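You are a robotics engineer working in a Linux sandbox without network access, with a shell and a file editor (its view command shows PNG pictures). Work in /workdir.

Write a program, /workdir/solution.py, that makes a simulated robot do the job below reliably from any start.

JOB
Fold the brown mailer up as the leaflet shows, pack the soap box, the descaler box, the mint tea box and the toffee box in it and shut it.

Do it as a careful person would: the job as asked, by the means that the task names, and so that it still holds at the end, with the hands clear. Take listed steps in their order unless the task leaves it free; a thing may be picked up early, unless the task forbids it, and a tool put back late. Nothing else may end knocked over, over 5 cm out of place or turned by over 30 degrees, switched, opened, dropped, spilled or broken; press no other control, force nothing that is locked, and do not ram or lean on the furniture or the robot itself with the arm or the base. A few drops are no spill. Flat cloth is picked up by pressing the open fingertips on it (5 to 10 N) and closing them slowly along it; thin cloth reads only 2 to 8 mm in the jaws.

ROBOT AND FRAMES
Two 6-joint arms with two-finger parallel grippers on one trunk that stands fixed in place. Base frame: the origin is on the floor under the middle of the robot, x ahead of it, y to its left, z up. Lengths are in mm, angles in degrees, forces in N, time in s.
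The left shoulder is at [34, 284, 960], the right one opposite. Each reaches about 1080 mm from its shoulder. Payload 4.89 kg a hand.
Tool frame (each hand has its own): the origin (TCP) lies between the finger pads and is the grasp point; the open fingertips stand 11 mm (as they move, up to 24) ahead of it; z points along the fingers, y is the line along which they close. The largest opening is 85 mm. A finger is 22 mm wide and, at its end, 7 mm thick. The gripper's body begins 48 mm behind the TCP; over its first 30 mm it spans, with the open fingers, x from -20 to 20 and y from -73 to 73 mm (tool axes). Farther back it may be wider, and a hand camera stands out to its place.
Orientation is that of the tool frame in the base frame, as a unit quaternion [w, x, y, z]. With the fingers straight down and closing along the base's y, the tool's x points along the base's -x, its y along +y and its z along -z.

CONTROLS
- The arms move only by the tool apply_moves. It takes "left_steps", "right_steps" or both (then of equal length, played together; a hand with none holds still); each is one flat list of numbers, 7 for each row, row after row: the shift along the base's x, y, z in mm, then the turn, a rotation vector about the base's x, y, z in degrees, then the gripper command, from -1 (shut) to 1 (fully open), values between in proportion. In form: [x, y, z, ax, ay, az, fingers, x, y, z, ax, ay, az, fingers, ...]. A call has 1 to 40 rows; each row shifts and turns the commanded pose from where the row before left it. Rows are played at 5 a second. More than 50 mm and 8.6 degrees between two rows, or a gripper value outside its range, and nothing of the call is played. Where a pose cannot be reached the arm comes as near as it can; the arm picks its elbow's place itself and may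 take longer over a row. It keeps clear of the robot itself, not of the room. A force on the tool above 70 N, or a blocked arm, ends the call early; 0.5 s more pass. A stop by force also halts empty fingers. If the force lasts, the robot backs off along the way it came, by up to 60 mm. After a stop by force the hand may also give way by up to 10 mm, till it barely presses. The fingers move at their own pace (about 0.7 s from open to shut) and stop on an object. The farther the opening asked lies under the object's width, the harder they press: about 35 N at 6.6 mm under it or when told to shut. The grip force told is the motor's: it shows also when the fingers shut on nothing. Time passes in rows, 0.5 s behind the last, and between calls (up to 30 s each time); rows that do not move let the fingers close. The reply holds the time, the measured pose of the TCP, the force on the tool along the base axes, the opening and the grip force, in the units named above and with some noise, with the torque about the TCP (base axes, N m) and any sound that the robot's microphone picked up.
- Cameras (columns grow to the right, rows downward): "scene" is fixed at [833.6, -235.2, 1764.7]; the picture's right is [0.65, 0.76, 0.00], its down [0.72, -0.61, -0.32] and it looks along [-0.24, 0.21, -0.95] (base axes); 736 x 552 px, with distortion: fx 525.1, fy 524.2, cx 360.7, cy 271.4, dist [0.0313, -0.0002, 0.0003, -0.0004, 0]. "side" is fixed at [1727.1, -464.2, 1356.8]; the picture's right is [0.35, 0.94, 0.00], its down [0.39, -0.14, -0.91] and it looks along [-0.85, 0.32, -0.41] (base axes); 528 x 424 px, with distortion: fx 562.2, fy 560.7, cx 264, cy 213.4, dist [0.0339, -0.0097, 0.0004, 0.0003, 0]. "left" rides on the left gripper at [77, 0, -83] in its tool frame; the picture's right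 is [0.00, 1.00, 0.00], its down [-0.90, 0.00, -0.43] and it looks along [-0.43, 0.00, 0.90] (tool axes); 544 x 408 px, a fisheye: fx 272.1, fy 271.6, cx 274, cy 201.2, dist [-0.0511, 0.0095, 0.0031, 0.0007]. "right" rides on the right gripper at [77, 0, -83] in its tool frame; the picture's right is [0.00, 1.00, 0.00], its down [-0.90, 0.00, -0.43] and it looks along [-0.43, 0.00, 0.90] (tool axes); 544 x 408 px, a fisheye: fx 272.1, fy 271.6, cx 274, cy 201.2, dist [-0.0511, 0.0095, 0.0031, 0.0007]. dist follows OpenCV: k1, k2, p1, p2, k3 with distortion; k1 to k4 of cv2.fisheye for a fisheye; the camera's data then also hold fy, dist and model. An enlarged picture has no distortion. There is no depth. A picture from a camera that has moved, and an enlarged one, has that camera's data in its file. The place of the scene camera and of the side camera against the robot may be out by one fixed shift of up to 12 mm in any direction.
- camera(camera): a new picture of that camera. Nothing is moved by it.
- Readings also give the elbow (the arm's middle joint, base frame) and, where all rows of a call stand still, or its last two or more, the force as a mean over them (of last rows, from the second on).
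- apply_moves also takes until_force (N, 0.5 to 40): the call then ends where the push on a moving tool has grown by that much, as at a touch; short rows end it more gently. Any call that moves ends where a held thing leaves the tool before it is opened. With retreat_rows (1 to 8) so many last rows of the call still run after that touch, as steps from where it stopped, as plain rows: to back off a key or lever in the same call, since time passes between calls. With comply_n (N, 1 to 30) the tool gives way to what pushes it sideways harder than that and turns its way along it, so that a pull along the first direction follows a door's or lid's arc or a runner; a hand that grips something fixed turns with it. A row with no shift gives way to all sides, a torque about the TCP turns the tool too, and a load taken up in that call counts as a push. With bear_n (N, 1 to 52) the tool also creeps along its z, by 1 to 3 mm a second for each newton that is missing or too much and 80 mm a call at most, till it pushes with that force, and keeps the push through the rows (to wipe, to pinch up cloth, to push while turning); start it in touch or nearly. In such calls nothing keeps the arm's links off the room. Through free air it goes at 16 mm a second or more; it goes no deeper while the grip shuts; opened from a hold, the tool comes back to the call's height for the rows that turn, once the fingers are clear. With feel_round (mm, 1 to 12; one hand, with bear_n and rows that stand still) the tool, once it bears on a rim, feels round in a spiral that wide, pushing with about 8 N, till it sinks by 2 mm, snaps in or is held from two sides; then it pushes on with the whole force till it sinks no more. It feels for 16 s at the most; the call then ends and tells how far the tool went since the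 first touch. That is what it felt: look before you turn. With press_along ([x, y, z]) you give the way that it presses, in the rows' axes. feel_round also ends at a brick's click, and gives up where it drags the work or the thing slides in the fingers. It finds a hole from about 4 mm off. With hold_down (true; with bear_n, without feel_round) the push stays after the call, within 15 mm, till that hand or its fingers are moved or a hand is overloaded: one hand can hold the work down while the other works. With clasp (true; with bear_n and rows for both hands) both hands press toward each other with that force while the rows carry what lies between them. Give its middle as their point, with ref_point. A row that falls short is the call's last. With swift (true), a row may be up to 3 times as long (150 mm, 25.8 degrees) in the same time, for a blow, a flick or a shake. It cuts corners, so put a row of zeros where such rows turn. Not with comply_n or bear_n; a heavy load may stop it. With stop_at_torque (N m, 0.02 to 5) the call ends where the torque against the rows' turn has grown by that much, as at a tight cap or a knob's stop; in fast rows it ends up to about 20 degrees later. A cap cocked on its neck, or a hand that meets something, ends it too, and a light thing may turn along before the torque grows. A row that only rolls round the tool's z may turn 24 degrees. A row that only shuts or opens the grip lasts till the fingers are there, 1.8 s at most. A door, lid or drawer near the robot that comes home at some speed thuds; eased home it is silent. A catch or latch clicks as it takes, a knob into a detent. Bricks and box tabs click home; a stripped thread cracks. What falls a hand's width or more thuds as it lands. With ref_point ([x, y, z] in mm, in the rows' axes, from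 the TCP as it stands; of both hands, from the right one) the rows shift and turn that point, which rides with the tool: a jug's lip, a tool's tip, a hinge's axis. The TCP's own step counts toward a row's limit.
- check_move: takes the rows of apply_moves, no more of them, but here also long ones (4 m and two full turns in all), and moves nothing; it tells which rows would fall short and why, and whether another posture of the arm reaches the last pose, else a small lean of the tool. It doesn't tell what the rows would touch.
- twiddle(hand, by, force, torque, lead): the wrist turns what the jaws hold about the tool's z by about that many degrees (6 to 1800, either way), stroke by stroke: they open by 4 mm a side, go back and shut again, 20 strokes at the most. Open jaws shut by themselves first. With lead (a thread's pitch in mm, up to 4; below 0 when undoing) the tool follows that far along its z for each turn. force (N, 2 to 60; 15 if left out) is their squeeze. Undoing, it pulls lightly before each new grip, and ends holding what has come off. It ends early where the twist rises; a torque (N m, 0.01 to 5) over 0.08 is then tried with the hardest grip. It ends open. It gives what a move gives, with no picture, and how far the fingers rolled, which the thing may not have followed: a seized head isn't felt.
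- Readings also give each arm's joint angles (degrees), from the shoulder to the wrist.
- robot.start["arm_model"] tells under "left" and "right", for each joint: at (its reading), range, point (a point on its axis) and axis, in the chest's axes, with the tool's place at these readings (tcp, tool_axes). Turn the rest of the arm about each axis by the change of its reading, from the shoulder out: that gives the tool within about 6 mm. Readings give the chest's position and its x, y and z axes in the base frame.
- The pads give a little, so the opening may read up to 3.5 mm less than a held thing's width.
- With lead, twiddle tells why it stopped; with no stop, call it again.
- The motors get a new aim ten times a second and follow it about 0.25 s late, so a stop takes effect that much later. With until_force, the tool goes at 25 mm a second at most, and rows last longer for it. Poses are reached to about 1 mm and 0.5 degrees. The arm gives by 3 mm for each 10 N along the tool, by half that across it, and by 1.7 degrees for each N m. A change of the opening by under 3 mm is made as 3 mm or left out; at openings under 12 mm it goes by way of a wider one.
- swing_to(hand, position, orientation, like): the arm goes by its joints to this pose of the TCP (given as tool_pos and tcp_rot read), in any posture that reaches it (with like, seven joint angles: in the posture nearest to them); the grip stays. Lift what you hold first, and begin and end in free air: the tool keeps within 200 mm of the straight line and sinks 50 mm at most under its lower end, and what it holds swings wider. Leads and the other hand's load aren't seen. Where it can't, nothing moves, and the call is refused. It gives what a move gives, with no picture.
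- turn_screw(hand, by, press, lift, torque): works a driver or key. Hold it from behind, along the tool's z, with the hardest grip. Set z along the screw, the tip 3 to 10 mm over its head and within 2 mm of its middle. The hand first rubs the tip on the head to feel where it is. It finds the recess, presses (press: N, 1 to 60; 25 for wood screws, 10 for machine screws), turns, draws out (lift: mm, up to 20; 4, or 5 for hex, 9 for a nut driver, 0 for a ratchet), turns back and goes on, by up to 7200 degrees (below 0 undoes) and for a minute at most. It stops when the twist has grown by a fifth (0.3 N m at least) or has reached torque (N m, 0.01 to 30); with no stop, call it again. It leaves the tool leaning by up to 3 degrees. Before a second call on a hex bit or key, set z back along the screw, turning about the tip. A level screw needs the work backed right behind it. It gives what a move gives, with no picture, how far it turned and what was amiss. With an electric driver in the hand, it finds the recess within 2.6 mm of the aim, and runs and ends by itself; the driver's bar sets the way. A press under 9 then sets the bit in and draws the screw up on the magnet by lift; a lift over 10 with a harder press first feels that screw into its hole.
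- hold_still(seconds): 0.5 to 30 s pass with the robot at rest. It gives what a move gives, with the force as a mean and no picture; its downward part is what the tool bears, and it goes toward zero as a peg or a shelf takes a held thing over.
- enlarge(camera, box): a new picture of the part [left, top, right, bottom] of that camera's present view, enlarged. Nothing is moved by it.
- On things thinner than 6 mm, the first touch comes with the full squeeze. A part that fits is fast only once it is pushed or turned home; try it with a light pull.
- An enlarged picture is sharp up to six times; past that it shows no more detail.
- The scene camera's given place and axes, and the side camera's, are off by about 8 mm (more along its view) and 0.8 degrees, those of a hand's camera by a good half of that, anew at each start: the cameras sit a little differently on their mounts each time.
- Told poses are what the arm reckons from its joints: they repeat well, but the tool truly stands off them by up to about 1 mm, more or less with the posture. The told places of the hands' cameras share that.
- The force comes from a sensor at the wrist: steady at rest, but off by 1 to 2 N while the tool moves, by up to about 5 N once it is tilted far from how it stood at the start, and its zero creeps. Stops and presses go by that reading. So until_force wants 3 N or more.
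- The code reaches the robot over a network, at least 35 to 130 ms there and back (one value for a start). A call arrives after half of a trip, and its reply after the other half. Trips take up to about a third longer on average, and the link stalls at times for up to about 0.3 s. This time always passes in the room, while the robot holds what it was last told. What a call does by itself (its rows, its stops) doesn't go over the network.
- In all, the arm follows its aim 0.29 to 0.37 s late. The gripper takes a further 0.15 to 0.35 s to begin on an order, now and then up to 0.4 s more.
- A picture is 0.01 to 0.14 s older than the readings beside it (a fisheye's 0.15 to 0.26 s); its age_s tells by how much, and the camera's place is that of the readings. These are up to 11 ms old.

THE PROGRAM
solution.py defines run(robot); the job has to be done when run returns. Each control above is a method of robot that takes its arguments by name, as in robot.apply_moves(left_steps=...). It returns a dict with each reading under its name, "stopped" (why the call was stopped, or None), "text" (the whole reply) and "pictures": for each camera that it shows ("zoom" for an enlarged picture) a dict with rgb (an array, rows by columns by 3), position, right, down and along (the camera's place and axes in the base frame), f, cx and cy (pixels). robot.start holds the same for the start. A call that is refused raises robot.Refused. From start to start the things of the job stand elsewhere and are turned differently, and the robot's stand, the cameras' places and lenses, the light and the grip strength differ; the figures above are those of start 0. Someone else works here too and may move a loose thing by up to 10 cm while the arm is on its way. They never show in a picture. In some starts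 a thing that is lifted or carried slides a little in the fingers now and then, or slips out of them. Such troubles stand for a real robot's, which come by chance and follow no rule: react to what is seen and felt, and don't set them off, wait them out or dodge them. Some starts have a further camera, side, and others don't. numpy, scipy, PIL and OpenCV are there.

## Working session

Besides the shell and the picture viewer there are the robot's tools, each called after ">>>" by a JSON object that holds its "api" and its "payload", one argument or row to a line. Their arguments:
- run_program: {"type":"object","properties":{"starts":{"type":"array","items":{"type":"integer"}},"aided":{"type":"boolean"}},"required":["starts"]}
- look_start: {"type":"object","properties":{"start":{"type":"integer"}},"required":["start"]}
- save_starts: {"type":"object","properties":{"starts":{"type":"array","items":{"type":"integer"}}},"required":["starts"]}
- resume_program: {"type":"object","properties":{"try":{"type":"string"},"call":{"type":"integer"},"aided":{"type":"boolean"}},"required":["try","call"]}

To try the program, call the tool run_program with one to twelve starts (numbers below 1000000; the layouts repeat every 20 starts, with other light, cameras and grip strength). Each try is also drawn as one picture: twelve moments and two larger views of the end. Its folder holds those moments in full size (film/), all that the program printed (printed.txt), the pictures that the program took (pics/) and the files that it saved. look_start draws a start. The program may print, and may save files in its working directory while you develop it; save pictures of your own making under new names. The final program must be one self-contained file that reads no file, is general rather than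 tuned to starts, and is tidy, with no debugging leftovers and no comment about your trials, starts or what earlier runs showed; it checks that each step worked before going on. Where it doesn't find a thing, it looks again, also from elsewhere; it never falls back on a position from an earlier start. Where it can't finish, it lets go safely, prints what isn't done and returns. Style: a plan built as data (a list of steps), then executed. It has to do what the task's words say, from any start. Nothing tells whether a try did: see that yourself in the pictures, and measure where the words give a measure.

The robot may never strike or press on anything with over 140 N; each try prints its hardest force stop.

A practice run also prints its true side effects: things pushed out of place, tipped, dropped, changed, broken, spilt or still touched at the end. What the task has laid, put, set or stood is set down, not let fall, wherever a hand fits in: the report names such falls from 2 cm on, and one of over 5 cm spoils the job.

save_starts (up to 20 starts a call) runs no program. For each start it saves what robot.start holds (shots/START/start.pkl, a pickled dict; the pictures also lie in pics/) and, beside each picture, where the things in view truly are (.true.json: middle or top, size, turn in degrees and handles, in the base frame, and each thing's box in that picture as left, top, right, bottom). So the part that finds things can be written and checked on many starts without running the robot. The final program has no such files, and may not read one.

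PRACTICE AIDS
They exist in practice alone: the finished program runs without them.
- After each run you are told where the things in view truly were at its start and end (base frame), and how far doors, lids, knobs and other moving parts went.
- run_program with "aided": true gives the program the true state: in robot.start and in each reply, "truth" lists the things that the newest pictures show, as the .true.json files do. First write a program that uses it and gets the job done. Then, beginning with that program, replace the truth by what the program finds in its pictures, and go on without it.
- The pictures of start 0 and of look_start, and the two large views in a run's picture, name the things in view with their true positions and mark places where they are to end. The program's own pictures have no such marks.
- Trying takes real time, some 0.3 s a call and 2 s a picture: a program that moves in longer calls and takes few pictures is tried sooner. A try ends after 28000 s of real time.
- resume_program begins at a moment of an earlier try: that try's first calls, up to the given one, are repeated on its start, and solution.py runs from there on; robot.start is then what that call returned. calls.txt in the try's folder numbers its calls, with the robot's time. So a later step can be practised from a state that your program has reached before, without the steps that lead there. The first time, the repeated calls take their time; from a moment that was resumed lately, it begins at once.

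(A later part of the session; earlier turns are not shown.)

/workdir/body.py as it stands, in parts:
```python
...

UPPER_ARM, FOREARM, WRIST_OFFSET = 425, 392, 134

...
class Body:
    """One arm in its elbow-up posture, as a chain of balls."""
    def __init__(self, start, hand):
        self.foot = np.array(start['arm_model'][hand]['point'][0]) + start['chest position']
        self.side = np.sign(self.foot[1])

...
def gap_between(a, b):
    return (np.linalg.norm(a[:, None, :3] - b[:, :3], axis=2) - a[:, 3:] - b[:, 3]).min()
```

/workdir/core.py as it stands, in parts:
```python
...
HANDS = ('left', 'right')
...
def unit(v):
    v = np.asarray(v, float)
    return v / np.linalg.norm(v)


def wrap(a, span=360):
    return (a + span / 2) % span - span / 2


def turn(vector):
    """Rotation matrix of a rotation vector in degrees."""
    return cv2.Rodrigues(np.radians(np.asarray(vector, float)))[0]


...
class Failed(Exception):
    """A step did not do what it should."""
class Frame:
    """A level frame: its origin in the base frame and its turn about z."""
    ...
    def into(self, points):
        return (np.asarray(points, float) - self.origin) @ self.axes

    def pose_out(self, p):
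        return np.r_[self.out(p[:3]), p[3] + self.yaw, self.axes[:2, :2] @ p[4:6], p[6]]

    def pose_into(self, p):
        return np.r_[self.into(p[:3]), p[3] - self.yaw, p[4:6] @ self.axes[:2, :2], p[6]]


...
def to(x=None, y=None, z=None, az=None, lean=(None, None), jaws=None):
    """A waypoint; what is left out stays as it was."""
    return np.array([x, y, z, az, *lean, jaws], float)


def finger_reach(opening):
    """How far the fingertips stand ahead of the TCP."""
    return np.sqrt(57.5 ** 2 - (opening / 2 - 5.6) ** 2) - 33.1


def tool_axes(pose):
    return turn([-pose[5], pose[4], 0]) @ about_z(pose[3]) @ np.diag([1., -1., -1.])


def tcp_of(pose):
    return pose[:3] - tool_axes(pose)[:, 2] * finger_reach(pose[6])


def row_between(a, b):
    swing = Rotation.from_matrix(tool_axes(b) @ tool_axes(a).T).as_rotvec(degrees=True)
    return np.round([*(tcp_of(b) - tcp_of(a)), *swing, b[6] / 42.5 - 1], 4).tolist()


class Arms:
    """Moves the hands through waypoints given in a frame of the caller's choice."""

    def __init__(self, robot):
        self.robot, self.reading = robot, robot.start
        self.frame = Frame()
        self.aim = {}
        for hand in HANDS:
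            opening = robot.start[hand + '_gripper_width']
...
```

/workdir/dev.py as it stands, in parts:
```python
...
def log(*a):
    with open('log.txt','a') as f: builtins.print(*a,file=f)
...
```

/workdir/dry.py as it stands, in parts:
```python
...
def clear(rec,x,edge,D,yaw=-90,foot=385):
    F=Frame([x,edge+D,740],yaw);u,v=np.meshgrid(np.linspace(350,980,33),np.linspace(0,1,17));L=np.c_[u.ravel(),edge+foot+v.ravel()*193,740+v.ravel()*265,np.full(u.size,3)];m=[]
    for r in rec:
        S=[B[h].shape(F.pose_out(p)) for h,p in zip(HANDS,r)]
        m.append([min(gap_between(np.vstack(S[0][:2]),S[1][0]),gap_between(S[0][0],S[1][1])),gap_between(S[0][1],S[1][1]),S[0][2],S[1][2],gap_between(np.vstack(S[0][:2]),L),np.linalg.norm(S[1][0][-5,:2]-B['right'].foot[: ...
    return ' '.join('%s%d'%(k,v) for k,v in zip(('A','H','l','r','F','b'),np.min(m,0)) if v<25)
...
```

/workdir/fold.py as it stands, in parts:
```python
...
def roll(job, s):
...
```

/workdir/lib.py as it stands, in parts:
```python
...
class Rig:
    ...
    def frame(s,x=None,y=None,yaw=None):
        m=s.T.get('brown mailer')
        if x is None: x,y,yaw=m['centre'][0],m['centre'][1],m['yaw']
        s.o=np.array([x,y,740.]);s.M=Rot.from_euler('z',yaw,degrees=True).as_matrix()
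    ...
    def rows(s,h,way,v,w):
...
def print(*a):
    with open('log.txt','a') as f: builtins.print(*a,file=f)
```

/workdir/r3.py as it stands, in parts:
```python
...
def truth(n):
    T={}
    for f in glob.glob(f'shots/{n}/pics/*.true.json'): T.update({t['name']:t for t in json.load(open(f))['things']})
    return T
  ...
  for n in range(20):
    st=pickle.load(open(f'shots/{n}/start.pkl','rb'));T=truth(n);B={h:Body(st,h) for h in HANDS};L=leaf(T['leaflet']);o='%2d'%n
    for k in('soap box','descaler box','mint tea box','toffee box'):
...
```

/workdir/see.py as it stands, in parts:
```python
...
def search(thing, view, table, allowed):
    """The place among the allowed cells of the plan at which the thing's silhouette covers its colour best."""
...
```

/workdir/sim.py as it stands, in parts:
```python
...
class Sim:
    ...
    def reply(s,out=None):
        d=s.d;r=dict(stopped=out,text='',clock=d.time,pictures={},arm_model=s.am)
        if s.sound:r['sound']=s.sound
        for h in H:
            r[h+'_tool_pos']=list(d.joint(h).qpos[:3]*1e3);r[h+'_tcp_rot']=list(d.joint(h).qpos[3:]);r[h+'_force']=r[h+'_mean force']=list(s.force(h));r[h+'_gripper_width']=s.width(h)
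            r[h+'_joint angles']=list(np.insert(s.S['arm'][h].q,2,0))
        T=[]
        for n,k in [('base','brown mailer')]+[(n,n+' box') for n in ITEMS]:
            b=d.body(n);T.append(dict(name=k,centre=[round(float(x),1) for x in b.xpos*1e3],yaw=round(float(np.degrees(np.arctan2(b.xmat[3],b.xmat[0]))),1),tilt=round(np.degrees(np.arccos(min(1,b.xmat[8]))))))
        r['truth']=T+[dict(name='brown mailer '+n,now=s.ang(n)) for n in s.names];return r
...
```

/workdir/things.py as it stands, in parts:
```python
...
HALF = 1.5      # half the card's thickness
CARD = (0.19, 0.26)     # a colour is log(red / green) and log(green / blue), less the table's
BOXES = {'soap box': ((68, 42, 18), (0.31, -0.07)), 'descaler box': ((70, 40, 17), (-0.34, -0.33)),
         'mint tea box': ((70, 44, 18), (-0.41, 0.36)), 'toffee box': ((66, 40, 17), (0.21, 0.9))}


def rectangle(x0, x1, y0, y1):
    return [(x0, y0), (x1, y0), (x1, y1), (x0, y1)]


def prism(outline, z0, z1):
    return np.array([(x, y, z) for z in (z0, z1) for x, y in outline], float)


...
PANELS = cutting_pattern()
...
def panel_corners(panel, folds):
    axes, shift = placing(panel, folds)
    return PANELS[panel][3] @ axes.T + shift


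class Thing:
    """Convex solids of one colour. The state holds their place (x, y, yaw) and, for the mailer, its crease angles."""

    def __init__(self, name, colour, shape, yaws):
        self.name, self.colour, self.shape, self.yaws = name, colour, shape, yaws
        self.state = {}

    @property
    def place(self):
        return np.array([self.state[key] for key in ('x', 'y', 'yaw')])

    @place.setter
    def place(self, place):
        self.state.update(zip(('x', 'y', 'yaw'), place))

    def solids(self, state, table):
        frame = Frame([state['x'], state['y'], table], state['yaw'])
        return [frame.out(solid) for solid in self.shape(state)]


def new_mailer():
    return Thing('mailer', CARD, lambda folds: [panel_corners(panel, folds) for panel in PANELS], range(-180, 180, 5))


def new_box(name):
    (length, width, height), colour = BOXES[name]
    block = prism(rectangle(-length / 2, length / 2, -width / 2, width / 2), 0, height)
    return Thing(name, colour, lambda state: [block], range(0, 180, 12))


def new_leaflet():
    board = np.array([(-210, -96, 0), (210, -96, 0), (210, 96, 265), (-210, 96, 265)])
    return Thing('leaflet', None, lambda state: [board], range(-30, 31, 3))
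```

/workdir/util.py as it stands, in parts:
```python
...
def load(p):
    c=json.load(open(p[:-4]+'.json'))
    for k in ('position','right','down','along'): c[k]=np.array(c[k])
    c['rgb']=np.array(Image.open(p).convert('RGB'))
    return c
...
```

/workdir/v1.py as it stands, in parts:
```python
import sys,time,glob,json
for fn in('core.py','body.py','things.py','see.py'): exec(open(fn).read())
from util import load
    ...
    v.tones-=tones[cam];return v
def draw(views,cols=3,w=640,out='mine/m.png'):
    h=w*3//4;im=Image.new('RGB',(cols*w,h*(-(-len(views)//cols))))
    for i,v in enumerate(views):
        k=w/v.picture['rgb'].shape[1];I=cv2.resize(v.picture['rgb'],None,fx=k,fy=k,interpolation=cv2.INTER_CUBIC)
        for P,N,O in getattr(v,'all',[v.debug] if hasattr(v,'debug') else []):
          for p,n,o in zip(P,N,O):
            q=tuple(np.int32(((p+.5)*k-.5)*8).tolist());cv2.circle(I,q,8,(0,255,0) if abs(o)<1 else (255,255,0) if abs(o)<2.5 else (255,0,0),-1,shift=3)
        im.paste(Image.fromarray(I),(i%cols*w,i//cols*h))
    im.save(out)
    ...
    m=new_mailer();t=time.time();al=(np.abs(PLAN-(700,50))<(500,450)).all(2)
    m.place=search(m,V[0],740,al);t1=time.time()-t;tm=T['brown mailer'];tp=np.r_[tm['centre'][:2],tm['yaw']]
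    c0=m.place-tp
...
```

```bash
cd /workdir && mkdir -p old && cp core.py body.py fold.py shut.py dev.py dry.py old/ && python - <<'E'
s=open('core.py').read()
head,arms=s.split("class Arms:")
head=head.replace('''def row_between(a, b):''','''def pose_of(tip, axes, like):
    """The pose with these tool axes that has the opening of `like` and the azimuth nearest to its."""
    level = np.hypot(*axes[:2, 2]) + 1e-12
    lean = -axes[:2, 2] / level * np.degrees(np.arctan2(level, -axes[2, 2]))
    camera = turn([lean[1], -lean[0], 0]) @ axes[:, 0]
    return np.r_[tip, like[3] + wrap(np.degrees(np.arctan2(camera[1], camera[0])) - like[3]), lean, like[6]]


def swung(pose, pivot, vector):
    return pose_of(pivot + turn(vector) @ (pose[:3] - pivot), turn(vector) @ tool_axes(pose), pose)


def backed(pose, distance, jaws=None):
    """The pose drawn back along its fingers."""
    return np.r_[pose[:3] - distance * tool_axes(pose)[:, 2], pose[3:6], pose[6] if jaws is None else jaws]


def raised(pose, height):
    return pose + (0, 0, height, 0, 0, 0, 0)


def unwound(pose):
    """The same pose with an azimuth that the wrists can roll to."""
    return np.r_[pose[:3], pose[3] % 360, pose[4:]]


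def row_between(a, b):''')
open('core.py','w').write(head.rstrip()+'\n')
E
cat > arms.py <<'E'


class Arms:
    """Moves the hands through waypoints given in a frame of the caller's choice."""

    def __init__(self, robot):
        self.robot, self.reading = robot, robot.start
        self.bodies = {hand: Body(robot.start, hand) for hand in HANDS}
        self.frame, self.obstacles, self.aim = Frame(), np.zeros((1, 4)), {}
        for hand in HANDS:
            self.aim[hand] = to(az=180, jaws=min(self.opening(hand), 85))
            self.aim[hand] = self.measured(hand)

    def measured(self, hand):
        w, x, y, z = self.reading[hand + '_tcp_rot']
        axes, aim = Rotation.from_quat([x, y, z, w]).as_matrix(), self.aim[hand]
        return pose_of(self.reading[hand + '_tool_pos'] + axes[:, 2] * finger_reach(aim[6]), axes, aim)

    def pose(self, hand):
        return self.frame.pose_into(self.aim[hand])

    def tip(self, hand):
        return self.frame.into(self.measured(hand)[:3])

    def force(self, hand):
        return np.array(self.reading[hand + '_force']) @ self.frame.axes

    def opening(self, hand):
        return self.reading[hand + '_gripper_width']

    def shape(self):
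        return np.vstack([part for hand in HANDS for part in self.bodies[hand].shape(self.measured(hand))[:2]])

    def room(self, poses):
        """By how many mm these poses are in reach and well clear of the obstacles and of the robot itself."""
        shapes, margins = {}, []
        for hand, pose in {**self.aim, **poses}.items():
            arm, fingers, reach = self.bodies[hand].shape(pose)
            shapes[hand], ends = np.vstack([arm, fingers]), np.vstack([arm[-5:], fingers])
            if hand in poses:
                margins += [reach - 6, gap_between(shapes[hand], self.obstacles) - 15,
                            (ends[:, 0] - ends[:, 3]).min() - TRUNK_FRONT,
                            np.linalg.norm(arm[-5, :2] - self.bodies[hand].foot[:2]) - SHOULDER_ROOM]
        return min(*margins, gap_between(*shapes.values()) - 20)

    def route(self, ways, pace=45, starts=None):
        """The hands' poses, row by row, that lead through their waypoints side by side."""
        paths = {hand: [(starts or self.aim)[hand]] for hand in ways}
        for i in range(max(map(len, ways.values()))):
            ends, count = {}, 1
            for hand, way in ways.items():
                a, wish = paths[hand][-1], way[i] if i < len(way) else to()
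                b = ends[hand] = self.frame.pose_out(np.where(np.isnan(wish), self.frame.pose_into(a), wish))
                swing = np.hypot(b[3] - a[3], np.linalg.norm(b[4:6] - a[4:6]))
                count = max(count, np.linalg.norm(tcp_of(b) - tcp_of(a)) / pace, swing / 7)
            for hand, path in paths.items():
                path += list(np.linspace(path[-1], ends[hand], int(np.ceil(count)) + 1)[1:])
        return {hand: path[1:] for hand, path in paths.items()}

    def free(self, hand, *way):
        """Whether the hand has room from the first of these poses through the rest."""
        poses = [self.frame.pose_out(pose) for pose in way]
        return all(self.room({hand: pose}) >= 0 for pose in poses) and all(
            self.room({hand: pose}) >= 0 for pose in self.route({hand: way}, starts={hand: poses[0]})[hand])

    def call(self, control, **arguments):
        self.reading = getattr(self.robot, control)(**arguments)
        return self.reading

    def move(self, ways, pace=45, rest=0, **options):
        """Plays the hands' waypoints and `rest` more rows. Returns False if the robot stopped at a touch."""
        paths = self.route(ways, pace)
        least = min(self.room({hand: self.aim[hand] for hand in ways}) - 2, -15)
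        if any(self.room(dict(zip(paths, row))) < least for row in zip(*paths.values())):
            raise Failed('there is no room for the arms')
        return self.play({hand: path + path[-1:] * rest for hand, path in paths.items()}, **options)

    def play(self, paths, **options):
        done, total = 0, min(map(len, paths.values()))
        while done < total:
            parts = {hand: [self.aim[hand]] + path[done:done + 40] for hand, path in paths.items()}
            steps = {hand + '_steps': [number for a, b in zip(part, part[1:]) for number in row_between(a, b)]
                     for hand, part in parts.items()}
            stopped = self.call('apply_moves', **steps, **options)['stopped']
            row = re.search(r'row (\d+)', stopped or '')
            played = min(int(row[1]) if row else 40, total - done)
            for hand, part in parts.items():
                self.aim[hand] = part[played]
                if stopped or 'bear_n' in options or np.linalg.norm(self.force(hand)) < 2:
                    self.aim[hand] = self.measured(hand)
            if 'out of reach' in self.reading['text']:
                self.aim.update({hand: self.measured(hand) for hand in parts})
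                raise Failed('a hand could not reach its place')
            if stopped and 'left the tool' in stopped:
                self.move({hand: [self.frame.pose_into(part[played])] for hand, part in parts.items()})
            elif stopped and 'until_force' in options and 'limit' not in stopped:
                return False
            elif stopped:
                raise Failed('the arm was stopped: %s' % stopped)
            done += played
        return True

    def go(self, hand, *way, **options):
        return self.move({hand: way}, **options)

    def travel(self, poses, height=130):
        """Takes the hands to their poses by rising, crossing at this height or more and coming down."""
        ways = {}
        for hand, pose in poses.items():
            top = max(height, pose[2], self.pose(hand)[2])
            ways[hand] = [to(z=top), raised(pose, top - pose[2]), pose]
        self.move(ways)

    def shift(self, hand, x=0, y=0, z=0, **options):
        return self.go(hand, to(*self.pose(hand)[:3] + (x, y, z)), **options)

    def jaws(self, hand, opening):
        """Opens or shuts the fingers with the hand at rest."""
        pose = self.pose(hand)
        self.go(hand, backed(pose, finger_reach(pose[6]) - finger_reach(opening), opening))

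    def feel(self, hand, depth, force=3, pace=3):
        """Lowers the hand until it touches something and gives the fingertips' height there."""
        if self.shift(hand, z=-depth, pace=pace, until_force=force):
            raise Failed('the %s hand felt nothing under it' % hand)
        return self.tip(hand)[2]

    def bear(self, hand, force):
        self.go(hand, to(), rest=5, bear_n=force, press_along=[0, 0, -1], hold_down=True)
E
sed -i 's/^UPPER_ARM, FOREARM, WRIST_OFFSET = 425, 392, 134/&\nTRUNK_FRONT, SHOULDER_ROOM = 125, 260/' body.py
head -c 1200 runs/028_start0/calls.txt | head -5; tail -22 runs/028_start0/calls.txt | cut -c1-220
```

```text
1 1.8 s apply_moves
2 4.1 s apply_moves
3 5.9 s apply_moves
4 7.9 s apply_moves
5 12.0 s apply_moves
179 444.9 s apply_moves
180 447.9 s apply_moves
181 450.0 s apply_moves
182 452.2 s apply_moves
183 454.4 s apply_moves
184 456.8 s apply_moves
185 457.9 s apply_moves
186 458.9 s apply_moves
187 461.0 s apply_moves
188 463.4 s apply_moves
189 464.6 s apply_moves
190 466.6 s apply_moves
191 475.4 s apply_moves
192 478.2 s apply_moves
193 479.4 s apply_moves
194 481.3 s apply_moves
195 496.9 s hold_still
196 512.5 s hold_still
197 512.6 s camera
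198 512.7 s enlarge
199 512.9 s camera
200 513.0 s enlarge
```

```bash
cd /workdir && python - <<'E'
s=open('things.py').read()
s=s.replace('''CARD = (0.19, 0.26)     # a colour is log(red / green) and log(green / blue), less the table's
BOXES = {'soap box': ((68, 42, 18), (0.31, -0.07)), 'descaler box': ((70, 40, 17), (-0.34, -0.33)),
         'mint tea box': ((70, 44, 18), (-0.41, 0.36)), 'toffee box': ((66, 40, 17), (0.21, 0.9))}
''','''
# A colour is log(red / green) and log(green / blue), less those of the grey table.
BROWN, PINK, BLUE, GREEN, YELLOW = (0.19, 0.26), (0.31, -0.07), (-0.34, -0.33), (-0.41, 0.36), (0.21, 0.94)
WHITE = (0, 0)
BOXES = {'soap box': ((68, 42, 18), PINK), 'descaler box': ((70, 40, 17), BLUE),
         'mint tea box': ((70, 44, 18), GREEN), 'toffee box': ((66, 40, 17), YELLOW)}
''')
s=s[:s.index('class Thing:')]+'''class Thing:
    """Convex solids of one colour. The state holds their place and, for the mailer, its crease angles."""

    def __init__(self, name, colour, shape, yaws):
        self.name, self.colour, self.shape, self.yaws = name, colour, shape, yaws
        self.state, self.lost = {}, False

    @property
    def place(self):
        return np.array([self.state[key] for key in ('x', 'y', 'yaw')])

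    @place.setter
    def place(self, place):
        self.state.update(zip(('x', 'y', 'yaw'), place))

    def solids(self, state, table):
        frame = Frame([state['x'], state['y'], table.level + state.get('z', 0)], state['yaw'])
        return [frame.out(solid) for solid in self.shape(state)]


def new_mailer():
    return Thing('mailer', BROWN, lambda folds: [panel_corners(panel, folds) for panel in PANELS], range(-180, 180, 5))


def new_box(name):
    (length, width, height), colour = BOXES[name]
    block = prism(rectangle(-length / 2, length / 2, -width / 2, width / 2), 0, height)
    return Thing(name, colour, lambda state: [block], range(0, 180, 12))


LEAFLET = np.array([(-210, -96, 0), (210, -96, 0), (-210, 96, 265), (210, 96, 265)], float)


def new_leaflet():
    return Thing('leaflet', WHITE, lambda state: [LEAFLET], range(-30, 31, 3))


CELL = 4    # the plan of the table is a grid of cells this wide
GRID = np.stack(np.meshgrid(np.arange(100., 1300, CELL), np.arange(-620., 720, CELL), indexing='ij'), -1)


class Table:
    """The table's top. Until it is measured, it is taken as a strip at the usual height before the robot."""

    def __init__(self):
        self.level, self.measured = 740, False
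        self.near, self.far, self.right, self.left = 350, 1000, -170, 120

    def frame(self, place=(0, 0, 0)):
        return Frame([place[0], place[1], self.level], place[2])

    def points(self, plan):
        return np.concatenate([plan, np.full((*np.shape(plan)[:-1], 1), self.level)], -1)

    def inside(self, plan):
        """How far these points lie within the edges."""
        return np.minimum(plan - (self.near, self.right), (self.far, self.left) - plan).min(-1)
'''
open('things.py','w').write(s)
E
cat > see.py <<'E'


# ---------------------------------------------------------------- seeing

CAMERAS = ('scene',) + HANDS
LOOSE = {'x': 20, 'y': 20, 'yaw': 8}


def lookup(image, pixels):
    pixels = np.float32(np.clip(pixels, -9, 9999))
    return cv2.remap(image, pixels[..., 0], pixels[..., 1], cv2.INTER_LINEAR)


def paint(image, pixels, value):
    cv2.fillPoly(image, [np.int32(np.clip(pixels, -3000, 3000) * 8)], value, shift=3)


def distance_from(mask):
    """Each cell's distance in mm from the nearest marked cell."""
    return cv2.distanceTransform(np.uint8(mask == 0), cv2.DIST_L2, 5) * CELL


class View:
    """One picture, with its tones taken against the table's and with the arms and the floor masked."""

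    def __init__(self, camera, picture, mounts, arms, table, focus):
        self.camera, self.picture, self.mounts = camera, picture, mounts
        self.place = np.array(picture['position'], float)
        self.axes = np.array([picture[axis] for axis in ('right', 'down', 'along')], float)
        red, green, blue = np.log(cv2.GaussianBlur(np.float32(picture['rgb']), (0, 0), 0.7) + 4).transpose(2, 0, 1)
        self.tones = np.dstack([red - green, green - blue, (red + green + blue) / 3])
        self.bare_of_arms = np.ones_like(red)
        for ball, pixel in zip(arms, self.pixels(arms[:, :3])):
            size = (ball[3] + 6) / np.linalg.norm(ball[:3] - self.place)
            if size < 0.7 and (ball[:3] - self.place) @ self.axes[2] > 20:
                cv2.circle(self.bare_of_arms, tuple(map(int, pixel)), int(1.2 * picture['f'] * np.arcsin(size)), 0, -1)
        self.clear = self.bare_of_arms.copy()
        if table.measured:
            floor = np.array(rectangle(-300, 1700, table.right - 1000, table.right + 3))
            paint(self.clear, self.pixels(table.points(np.vstack(np.linspace(floor, np.roll(floor, -1, 0), 80, axis=1)))), 0)
        grey = self.table_tone(table, focus)
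        self.tones -= grey
        self.headroom = max(np.log(250) - grey[2], 0.2)

    def pixels(self, points, mounts=None):
        """Where points show. `mounts` holds, by camera and axis, how far each camera sits off its told place."""
        picture, mount = self.picture, [(mounts or self.mounts)[self.camera, i] for i in range(6)]
        x, y, z = np.moveaxis(((points - self.place) @ self.axes.T - mount[:3]) @ turn(mount[3:]), -1, 0)
        k = picture['dist'] if picture.get('model') else np.zeros(5)
        if picture.get('model') == 'fisheye':
            aside = np.hypot(x, y) + 1e-9
            angle = np.arctan2(aside, z)
            gain = angle * np.polyval([*k[::-1], 1], np.minimum(angle, 1.3) ** 2) / aside
            u, v = x * gain, y * gain
        else:
            x, y = x / np.maximum(z, 1), y / np.maximum(z, 1)
            r2 = np.minimum(x * x + y * y, 2)
            gain = 1 + k[0] * r2 + k[1] * r2 ** 2 + k[4] * r2 ** 3 + 2 * (k[2] * y + k[3] * x)
            u, v = x * gain + k[3] * r2, y * gain + k[2] * r2
        return np.stack([picture['f'] * u + picture['cx'], picture.get('fy', picture['f']) * v + picture['cy']], -1)

    def table_tone(self, table, focus):
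        """The tone of the greyish parts of the table that lie nearest to the focus."""
        plan = GRID[::3, ::3][table.inside(GRID[::3, ::3]) > 10]
        pixels = self.pixels(table.points(plan[np.argsort(np.linalg.norm(plan - focus, axis=1))]))[None]
        tones = lookup(self.tones, pixels)[lookup(self.clear, pixels) == 1]
        greys = tones[(np.abs(tones - (0, 0.04, 5)) < (0.17, 0.15, 0.9)).all(1)]
        return np.median(greys[:400] if len(greys) > 10 else self.tones.reshape(-1, 3), 0)

    def likeness(self, colour):
        """From 1 where the picture has this colour to -1 where it has another; 0 where it is masked."""
        red, green, light = self.tones.transpose(2, 0, 1)
        if colour == WHITE:
            like = 10 * (light + 2 * np.minimum(red + green, 0.08)) - 2
        else:
            ratio = (red + 1j * green) / complex(*colour)
            if colour == PINK:      # it washes out in a bright picture
                ratio += 1.5 * np.maximum(light / self.headroom - 0.4, 0)
            like = 2 * (np.minimum(ratio.real, 1) - np.maximum(np.abs(ratio.imag) - 0.15, 0)) - 1
        if colour == YELLOW:
            like = np.minimum(like, -self.likeness(BROWN))
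        return np.float32(np.clip(like, -1, 1) * self.clear)

    def rim(self, solids):
        """Points round the solids' silhouette, as blends of their corners, and the way out there in the picture."""
        corners = np.vstack(solids)
        pick, first = np.eye(len(corners)), 0
        covered, blends, normals = np.zeros_like(self.clear), [], []
        for solid in solids:
            rays = (solid - self.place) @ self.axes.T
            rays /= np.linalg.norm(rays, axis=1)[:, None]
            ahead = unit(rays.mean(0))
            right = unit(np.cross([0, 1, 0], ahead))
            flat = rays @ np.c_[right, np.cross(ahead, right)] / np.maximum(rays @ ahead, 0.05)[:, None]
            hull = cv2.convexHull(np.float32(flat * 1000), returnPoints=False).ravel() + first
            first += len(solid)
            ends = np.roll(hull, -1)
            counts = np.int32(np.linalg.norm(corners[ends] - corners[hull], axis=1) / 4) + 1
            share = np.concatenate([np.arange(count) / count for count in counts])
            along = np.repeat(pick[ends] - pick[hull], counts, 0)
            blend = np.repeat(pick[hull], counts, 0) + share[:, None] * along
            pixels = self.pixels(blend @ corners)
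            paint(covered, pixels, 1)
            normal = (self.pixels((blend + along / 100) @ corners) - pixels) @ [[0, -1], [1, 0]]
            blends.append(blend[share > 0])
            normals.append((normal / (np.hypot(*normal.T)[:, None] + 1e-12))[share > 0])
        blend, normal = np.vstack(blends), np.vstack(normals)
        beside = self.pixels(blend @ corners)[:, None] + np.array([-3, 2.5, 5])[:, None] * normal[:, None]
        free = (lookup(covered, beside)[:, 1:].max(1) < 0.5) & (lookup(self.clear, beside).min(1) == 1)
        return blend[free], normal[free]


def edge_offsets(likeness, pixels, normals, reach):
    """How far along each normal the colour ends, in pixels; NaN where there is no clean edge within reach."""
    steps = np.arange(-reach - 4, reach + 5)
    profile = lookup(likeness, pixels[:, None] + steps[:, None] * normals[:, None])
    runs = np.lib.stride_tricks.sliding_window_view(profile, 8, axis=1)
    clean = (runs[..., 3] > 0) & (runs[..., 4] <= 0) & (runs[..., :3].mean(2) > 0.2) & (runs[..., 5:].mean(2) < -0.3)
    offsets = np.where(clean, steps[3:-4] + runs[..., 3] / np.maximum(runs[..., 3] - runs[..., 4], 1e-6), np.inf)
    nearest = offsets[np.arange(len(pixels)), np.abs(offsets).argmin(1)]
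    return np.where(np.isfinite(nearest), nearest, np.nan)


def fit(thing, guess, views, table, spreads):
    """Draws the thing's silhouette onto the edges in the views by changing the values named in `spreads`, each
    within about its spread. Gives the values, the number of rim points on an edge and the number in view."""
    values, keys, spread = dict(guess), list(spreads), np.array(list(spreads.values()), float)
    start, likenesses = np.array([values[key] for key in keys]), [view.likeness(thing.colour) for view in views]
    for reach in (24, 24, 16, 16, 10, 10, 7, 7, 5, 5):
        trials = [values] + [{**values, key: values[key] + 0.05} for key in keys]
        solids = [thing.solids(trial, table) for trial in trials]
        corners = [np.vstack(each) for each in solids]
        now = np.array([values[key] for key in keys])
        stiffness, pull, matched, total = np.diag(spread ** -2), (start - now) / spread ** 2, 0, 0
        for view, likeness in zip(views, likenesses):
            blend, normals = view.rim(solids[0])
            if not len(blend):
                continue
            pixels = np.array([view.pixels(blend @ each, trial) for each, trial in zip(corners, trials)])
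            offsets = edge_offsets(likeness, pixels[0], normals, reach)
            seen = np.isfinite(offsets)
            slack = 1 + view.picture['f'] / np.linalg.norm(blend[seen] @ corners[0] - view.place, axis=1)
            slopes = ((pixels[1:] - pixels[0]) * normals).sum(2)[:, seen] / 0.05
            weights = 1 / ((reach - 5) ** 2 / 2 + slack ** 2 + 4 * offsets[seen] ** 2)
            stiffness += slopes * weights @ slopes.T
            pull += slopes * weights @ offsets[seen]
            matched, total = matched + np.sum(np.abs(offsets[seen]) < 1.4 * slack), total + len(blend)
        values.update(zip(keys, now + np.linalg.solve(stiffness, pull)))
    return {key: values[key] for key in keys}, matched, total


def search(thing, view, table):
    """The place on the table at which the thing's silhouette covers its colour best."""
    plan = lookup(view.likeness(thing.colour), view.pixels(table.points(GRID)))
    allowed, found = table.inside(GRID) > 0, []
    near = thing.place[:2] if thing.state else GRID[allowed].mean(0)
    for yaw in thing.yaws:
        solids = thing.solids({**thing.state, 'x': near[0], 'y': near[1], 'yaw': yaw}, table)
        shadows = [view.place[:2] + ray[:, :2] * (table.level - view.place[2]) / np.minimum(ray[:, 2:], -20) - near
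                   for ray in (solid - view.place for solid in solids)]
        half = min(int(np.abs(np.vstack(shadows)).max() / CELL) + 8, 140)
        inside = np.zeros((2 * half + 1,) * 2, np.float32)
        for shadow in shadows:
            paint(inside, cv2.convexHull(np.float32(shadow[:, ::-1] / CELL + half)), 1)
        around = cv2.dilate(inside, np.ones((11, 11))) - inside
        pattern = inside / (inside.sum() + 1) - around / (around.sum() + 1)
        scores = cv2.filter2D(plan, -1, pattern, borderType=cv2.BORDER_CONSTANT)[allowed]
        found.append((scores.max(), *GRID[allowed][scores.argmax()], yaw))
    return dict(zip(LOOSE, max(found)[1:]))


def edge_strength(view, mailer, table, panel, angle):
    """How sharply the picture changes across the free edges of a panel, were it folded by this angle."""
    _, crease, out, flat = PANELS[panel]
    middle = len(flat) // 2
    corners = table.frame(mailer.place).out(panel_corners(panel, {**mailer.state, panel: angle}))
    corners, depth = (corners[:middle] + corners[middle:]) / 2, (flat[:middle, :2] - crease) @ out
    strengths = []
    for i in range(middle):
        if max(depth[i - 1], depth[i]) > 1:
            count = int(np.linalg.norm(corners[i] - corners[i - 1]) / 2) + 2
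            pixels = view.pixels(np.linspace(corners[i - 1], corners[i], count))
            across = pixels[:, None] + np.arange(-3, 4)[:, None] * (unit(pixels[-1] - pixels[0]) @ [[0, -1], [1, 0]])
            profiles = lookup(view.tones, across)[lookup(view.bare_of_arms, across).min(1) == 1]
            strengths += list(np.minimum(np.ptp(profiles[..., 2], axis=1), 0.25))
    return np.mean(strengths) if strengths else 0


class Eyes:
    def __init__(self, arms, table):
        self.arms, self.table, self.views = arms, table, {}
        self.mounts = {(camera, axis): 0 for camera in CAMERAS for axis in range(6)}
        self.overview = None

    def look(self, cameras, thing=None):
        """New views; with a thing, that of the scene camera is enlarged round it."""
        robot, focus = self.arms.robot, thing.place[:2] if thing else (650, 0)
        self.arms.call('hold_still', seconds=0.5)
        for camera in cameras:
            picture = None
            if camera == 'scene' and thing:
                pixels = self.overview.pixels(np.vstack(thing.solids(thing.state, self.table)))
                size = np.array(self.overview.clear.shape[::-1])
                box = [*np.clip(pixels.min(0) - 50, 0, size - 60), *np.clip(pixels.max(0) + 50, 60, size)]
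                picture = robot.enlarge(camera=camera, box=[int(edge) for edge in box])['pictures']['zoom']
            self.views[camera] = View(camera, picture or robot.camera(camera=camera)['pictures'][camera],
                                      self.mounts, self.arms.shape(), self.table, focus)
            if camera == 'scene' and not thing:
                self.overview = self.views[camera]
        return [self.views[camera] for camera in cameras]

    def find(self, thing, views, spreads=LOOSE, share=0.7):
        """Finds the thing where it was last, else anywhere in the views. Tells whether it did."""
        for view in [None] * bool(thing.state) + views:
            guess = {**self.mounts, **thing.state, **(search(thing, view, self.table) if view else {})}
            values, matched, total = fit(thing, guess, views, self.table, spreads)
            if matched >= max(25, share * total):
                for key, value in values.items():
                    (self.mounts if key in self.mounts else thing.state)[key] = value
                thing.lost = False
                return True
        thing.lost = True
        return False

    def bare_table(self):
        """The cells in which the last overview shows the table's own grey."""
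        pixels = self.overview.pixels(self.table.points(GRID))
        grey = (np.abs(lookup(self.overview.tones, pixels)) < (0.05, 0.05, 0.33)).all(2)
        return grey & (lookup(self.overview.bare_of_arms, pixels) == 1)

    def measure_table(self):
        table, bare = self.table, self.bare_table()

        def span(shares, places):
            climb = np.cumsum(shares - 0.3)
            last = np.argmax(climb - np.minimum.accumulate(climb))
            return places[np.argmin(climb[:last + 1])] + CELL / 2, places[last] + CELL / 2
        xs, ys = GRID[:, 0, 0], GRID[0, :, 1]
        table.right = span(bare[(xs > table.near) & (xs < table.far)].mean(0), ys)[0]
        table.left = table.right + TABLE_WIDTH
        table.near, table.far = span(bare[:, (ys > table.right) & (ys < table.right + 380)].mean(1) > 0.15, xs)
        table.measured = True
E
python - <<'E'
s=open('things.py').read()
s=s.replace("CELL = 4 ","TABLE_WIDTH = 690\nCELL = 4 ")
open('things.py','w').write(s)
E
cat > v2.py <<'E'
import sys,time,glob,json,pickle
for fn in('core.py','body.py','arms.py','things.py','see.py'): exec(compile(open(fn).read(),fn,'exec'))
from r3 import truth
from util import load
class R:
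    def __init__(s,n): s.start=pickle.load(open(f'shots/{n}/start.pkl','rb'))
    def hold_still(s,**k): return s.start
    def camera(s,camera): return s.start
ims=[];out={}
for n in range(20):
    T=truth(n);a=Arms(R(n));t=Table();e=Eyes(a,t);v=e.look(['scene']);e.measure_table();o='%2d T(%d %d %d)'%(n,t.near,t.far,t.right);out[n]=(t.near,t.far,t.right)
    I=lookup(v[0].picture['rgb'],v[0].pixels(t.points(GRID)));I[e.bare_table(),2]=200;I[np.abs(t.inside(GRID))<2.5]=(255,0,0);ims.append(I)
    v=e.look(['scene'])
    for th in [new_mailer(),new_leaflet()]+[new_box(k) for k in BOXES]:
        val,m,tot=fit(th,{**e.mounts,**search(th,v[0],t)},v,t,LOOSE);th.state.update(val);q=T[th.name.replace('mailer','brown mailer')];d=th.place-np.r_[q['centre'][:2],q['yaw']];d[2]=wrap(d[2],180)
        if th.name=='mailer': d0=d
        else: d=d-d0
        o+=' %s(%d %d %d)%.2f'%(th.name[:2],*d,m/max(tot,1))
    print(o)
json.dump(out,open('tables.json','w'))
cv2.imwrite('mine/m.png',np.vstack([np.hstack(ims[i:i+5]) for i in range(0,20,5)])[...,::-1])
E
python v2.py
```

```text
 0 T(218 1086 -242) ma(9 10 0)0.94 le(1 5 0)0.61 so(-2 1 0)1.00 de(-3 0 0)1.00 mi(2 -1 0)1.00 to(0 0 0)1.00
 1 T(210 1070 -270) ma(-3 -26 0)0.98 le(-5 -5 0)0.52 so(2 -4 -2)1.00 de(1 -5 0)1.00 mi(-2 3 0)1.00 to(-5 -2 -2)1.00
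 2 T(262 1118 -198) ma(-11 6 0)0.78 le(0 1 0)0.73 so(-1 -6 1)1.00 de(-3 -2 0)1.00 mi(0 2 0)1.00 to(4 0 0)1.00
 3 T(214 1278 -286) ma(3 13 0)0.96 le(1 3 0)0.81 so(0 -4 2)1.00 de(-1 -4 1)1.00 mi(1 1 -1)1.00 to(1 3 -1)1.00
 4 T(250 1118 -198) ma(-8 1 0)0.97 le(1 0 0)0.64 so(0 -1 -2)1.00 de(0 0 0)1.00 mi(0 -1 0)1.00 to(0 -1 0)0.98
 5 T(202 1062 -230) ma(-11 17 0)0.99 le(3 -1 -1)0.46 so(0 -1 1)1.00 de(0 0 0)1.00 mi(-2 0 0)1.00 to(-1 0 -4)0.93
 6 T(226 1298 -178) ma(7 17 0)0.85 le(-1 -3 0)0.93 so(6 0 0)1.00 de(5 -1 0)1.00 mi(-5 -4 0)1.00 to(-5 1 0)0.97
 7 T(218 1066 -266) ma(0 -20 0)0.86 le(0 -4 0)0.79 so(97 383 23)0.34 de(4 0 0)1.00 mi(-7 0 0)1.00 to(-6 -3 2)0.95
 8 T(234 1090 -190) ma(17 9 0)0.98 le(0 -5 0)0.74 so(2 -4 0)1.00 de(3 0 -1)1.00 mi(-3 -1 0)1.00 to(-4 2 3)0.93
 9 T(214 1086 -262) ma(7 -11 0)0.91 le(0 5 0)0.70 so(-2 0 1)0.98 de(-1 4 1)1.00 mi(0 -1 0)1.00 to(2 0 0)1.00
10 T(234 1090 -66) ma(-9 129 43)0.11 le(27 -133 -43)0.73 so(29 -129 -41)1.00 de(27 -134 -43)1.00 mi(25 -136 -43)1.00 to(24 -136 -46)0.97
11 T(318 1178 -250) ma(6 2 -1)0.98 le(4 0 0)0.50 so(-1 3 -2)1.00 de(0 3 -1)1.00 mi(-3 -4 0)1.00 to(-2 -3 0)1.00
12 T(210 1078 -218) ma(0 -26 0)1.00 le(0 -18 -6)0.27 so(0 -3 0)1.00 de(-1 -1 -1)1.00 mi(1 0 0)1.00 to(1 1 -1)1.00
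13 T(222 1298 -242) ma(4 9 0)0.99 le(-2 0 0)0.94 so(2 -2 0)1.00 de(3 0 0)1.00 mi(-2 0 0)1.00 to(-1 1 1)0.97
14 T(202 1070 -102) ma(-6 -6 0)0.99 le(-1 -1 0)0.66 so(-1 -3 4)0.94 de(-2 -1 0)1.00 mi(-356 486 41)0.00 to(0 1 0)1.00
15 T(202 1070 -258) ma(-5 -4 0)0.92 le(0 0 0)0.72 so(0 1 3)0.98 de(-2 2 -3)1.00 mi(1 -5 0)1.00 to(2 -3 0)1.00
16 T(206 1074 -266) ma(-2 -13 0)0.96 le(0 0 0)0.67 so(0 0 -2)1.00 de(0 -2 0)1.00 mi(0 2 0)1.00 to(-1 0 0)1.00
17 T(174 1234 -218) ma(6 -18 0)0.99 le(1 -2 0)0.83 so(2 1 -2)1.00 de(4 0 0)1.00 mi(-1 -1 0)1.00 to(-1 -2 2)0.97
18 T(278 1138 -202) ma(14 -5 0)1.00 le(0 0 0)0.80 so(3 -1 0)1.00 de(1 -1 0)1.00 mi(-1 0 0)1.00 to(-2 0 -1)0.98
19 T(214 1074 -298) ma(3 1 0)0.98 le(1 -2 0)0.75 so(3 0 0)1.00 de(1 1 0)1.00 mi(-2 0 0)1.00 to(-1 -2 1)1.00
```

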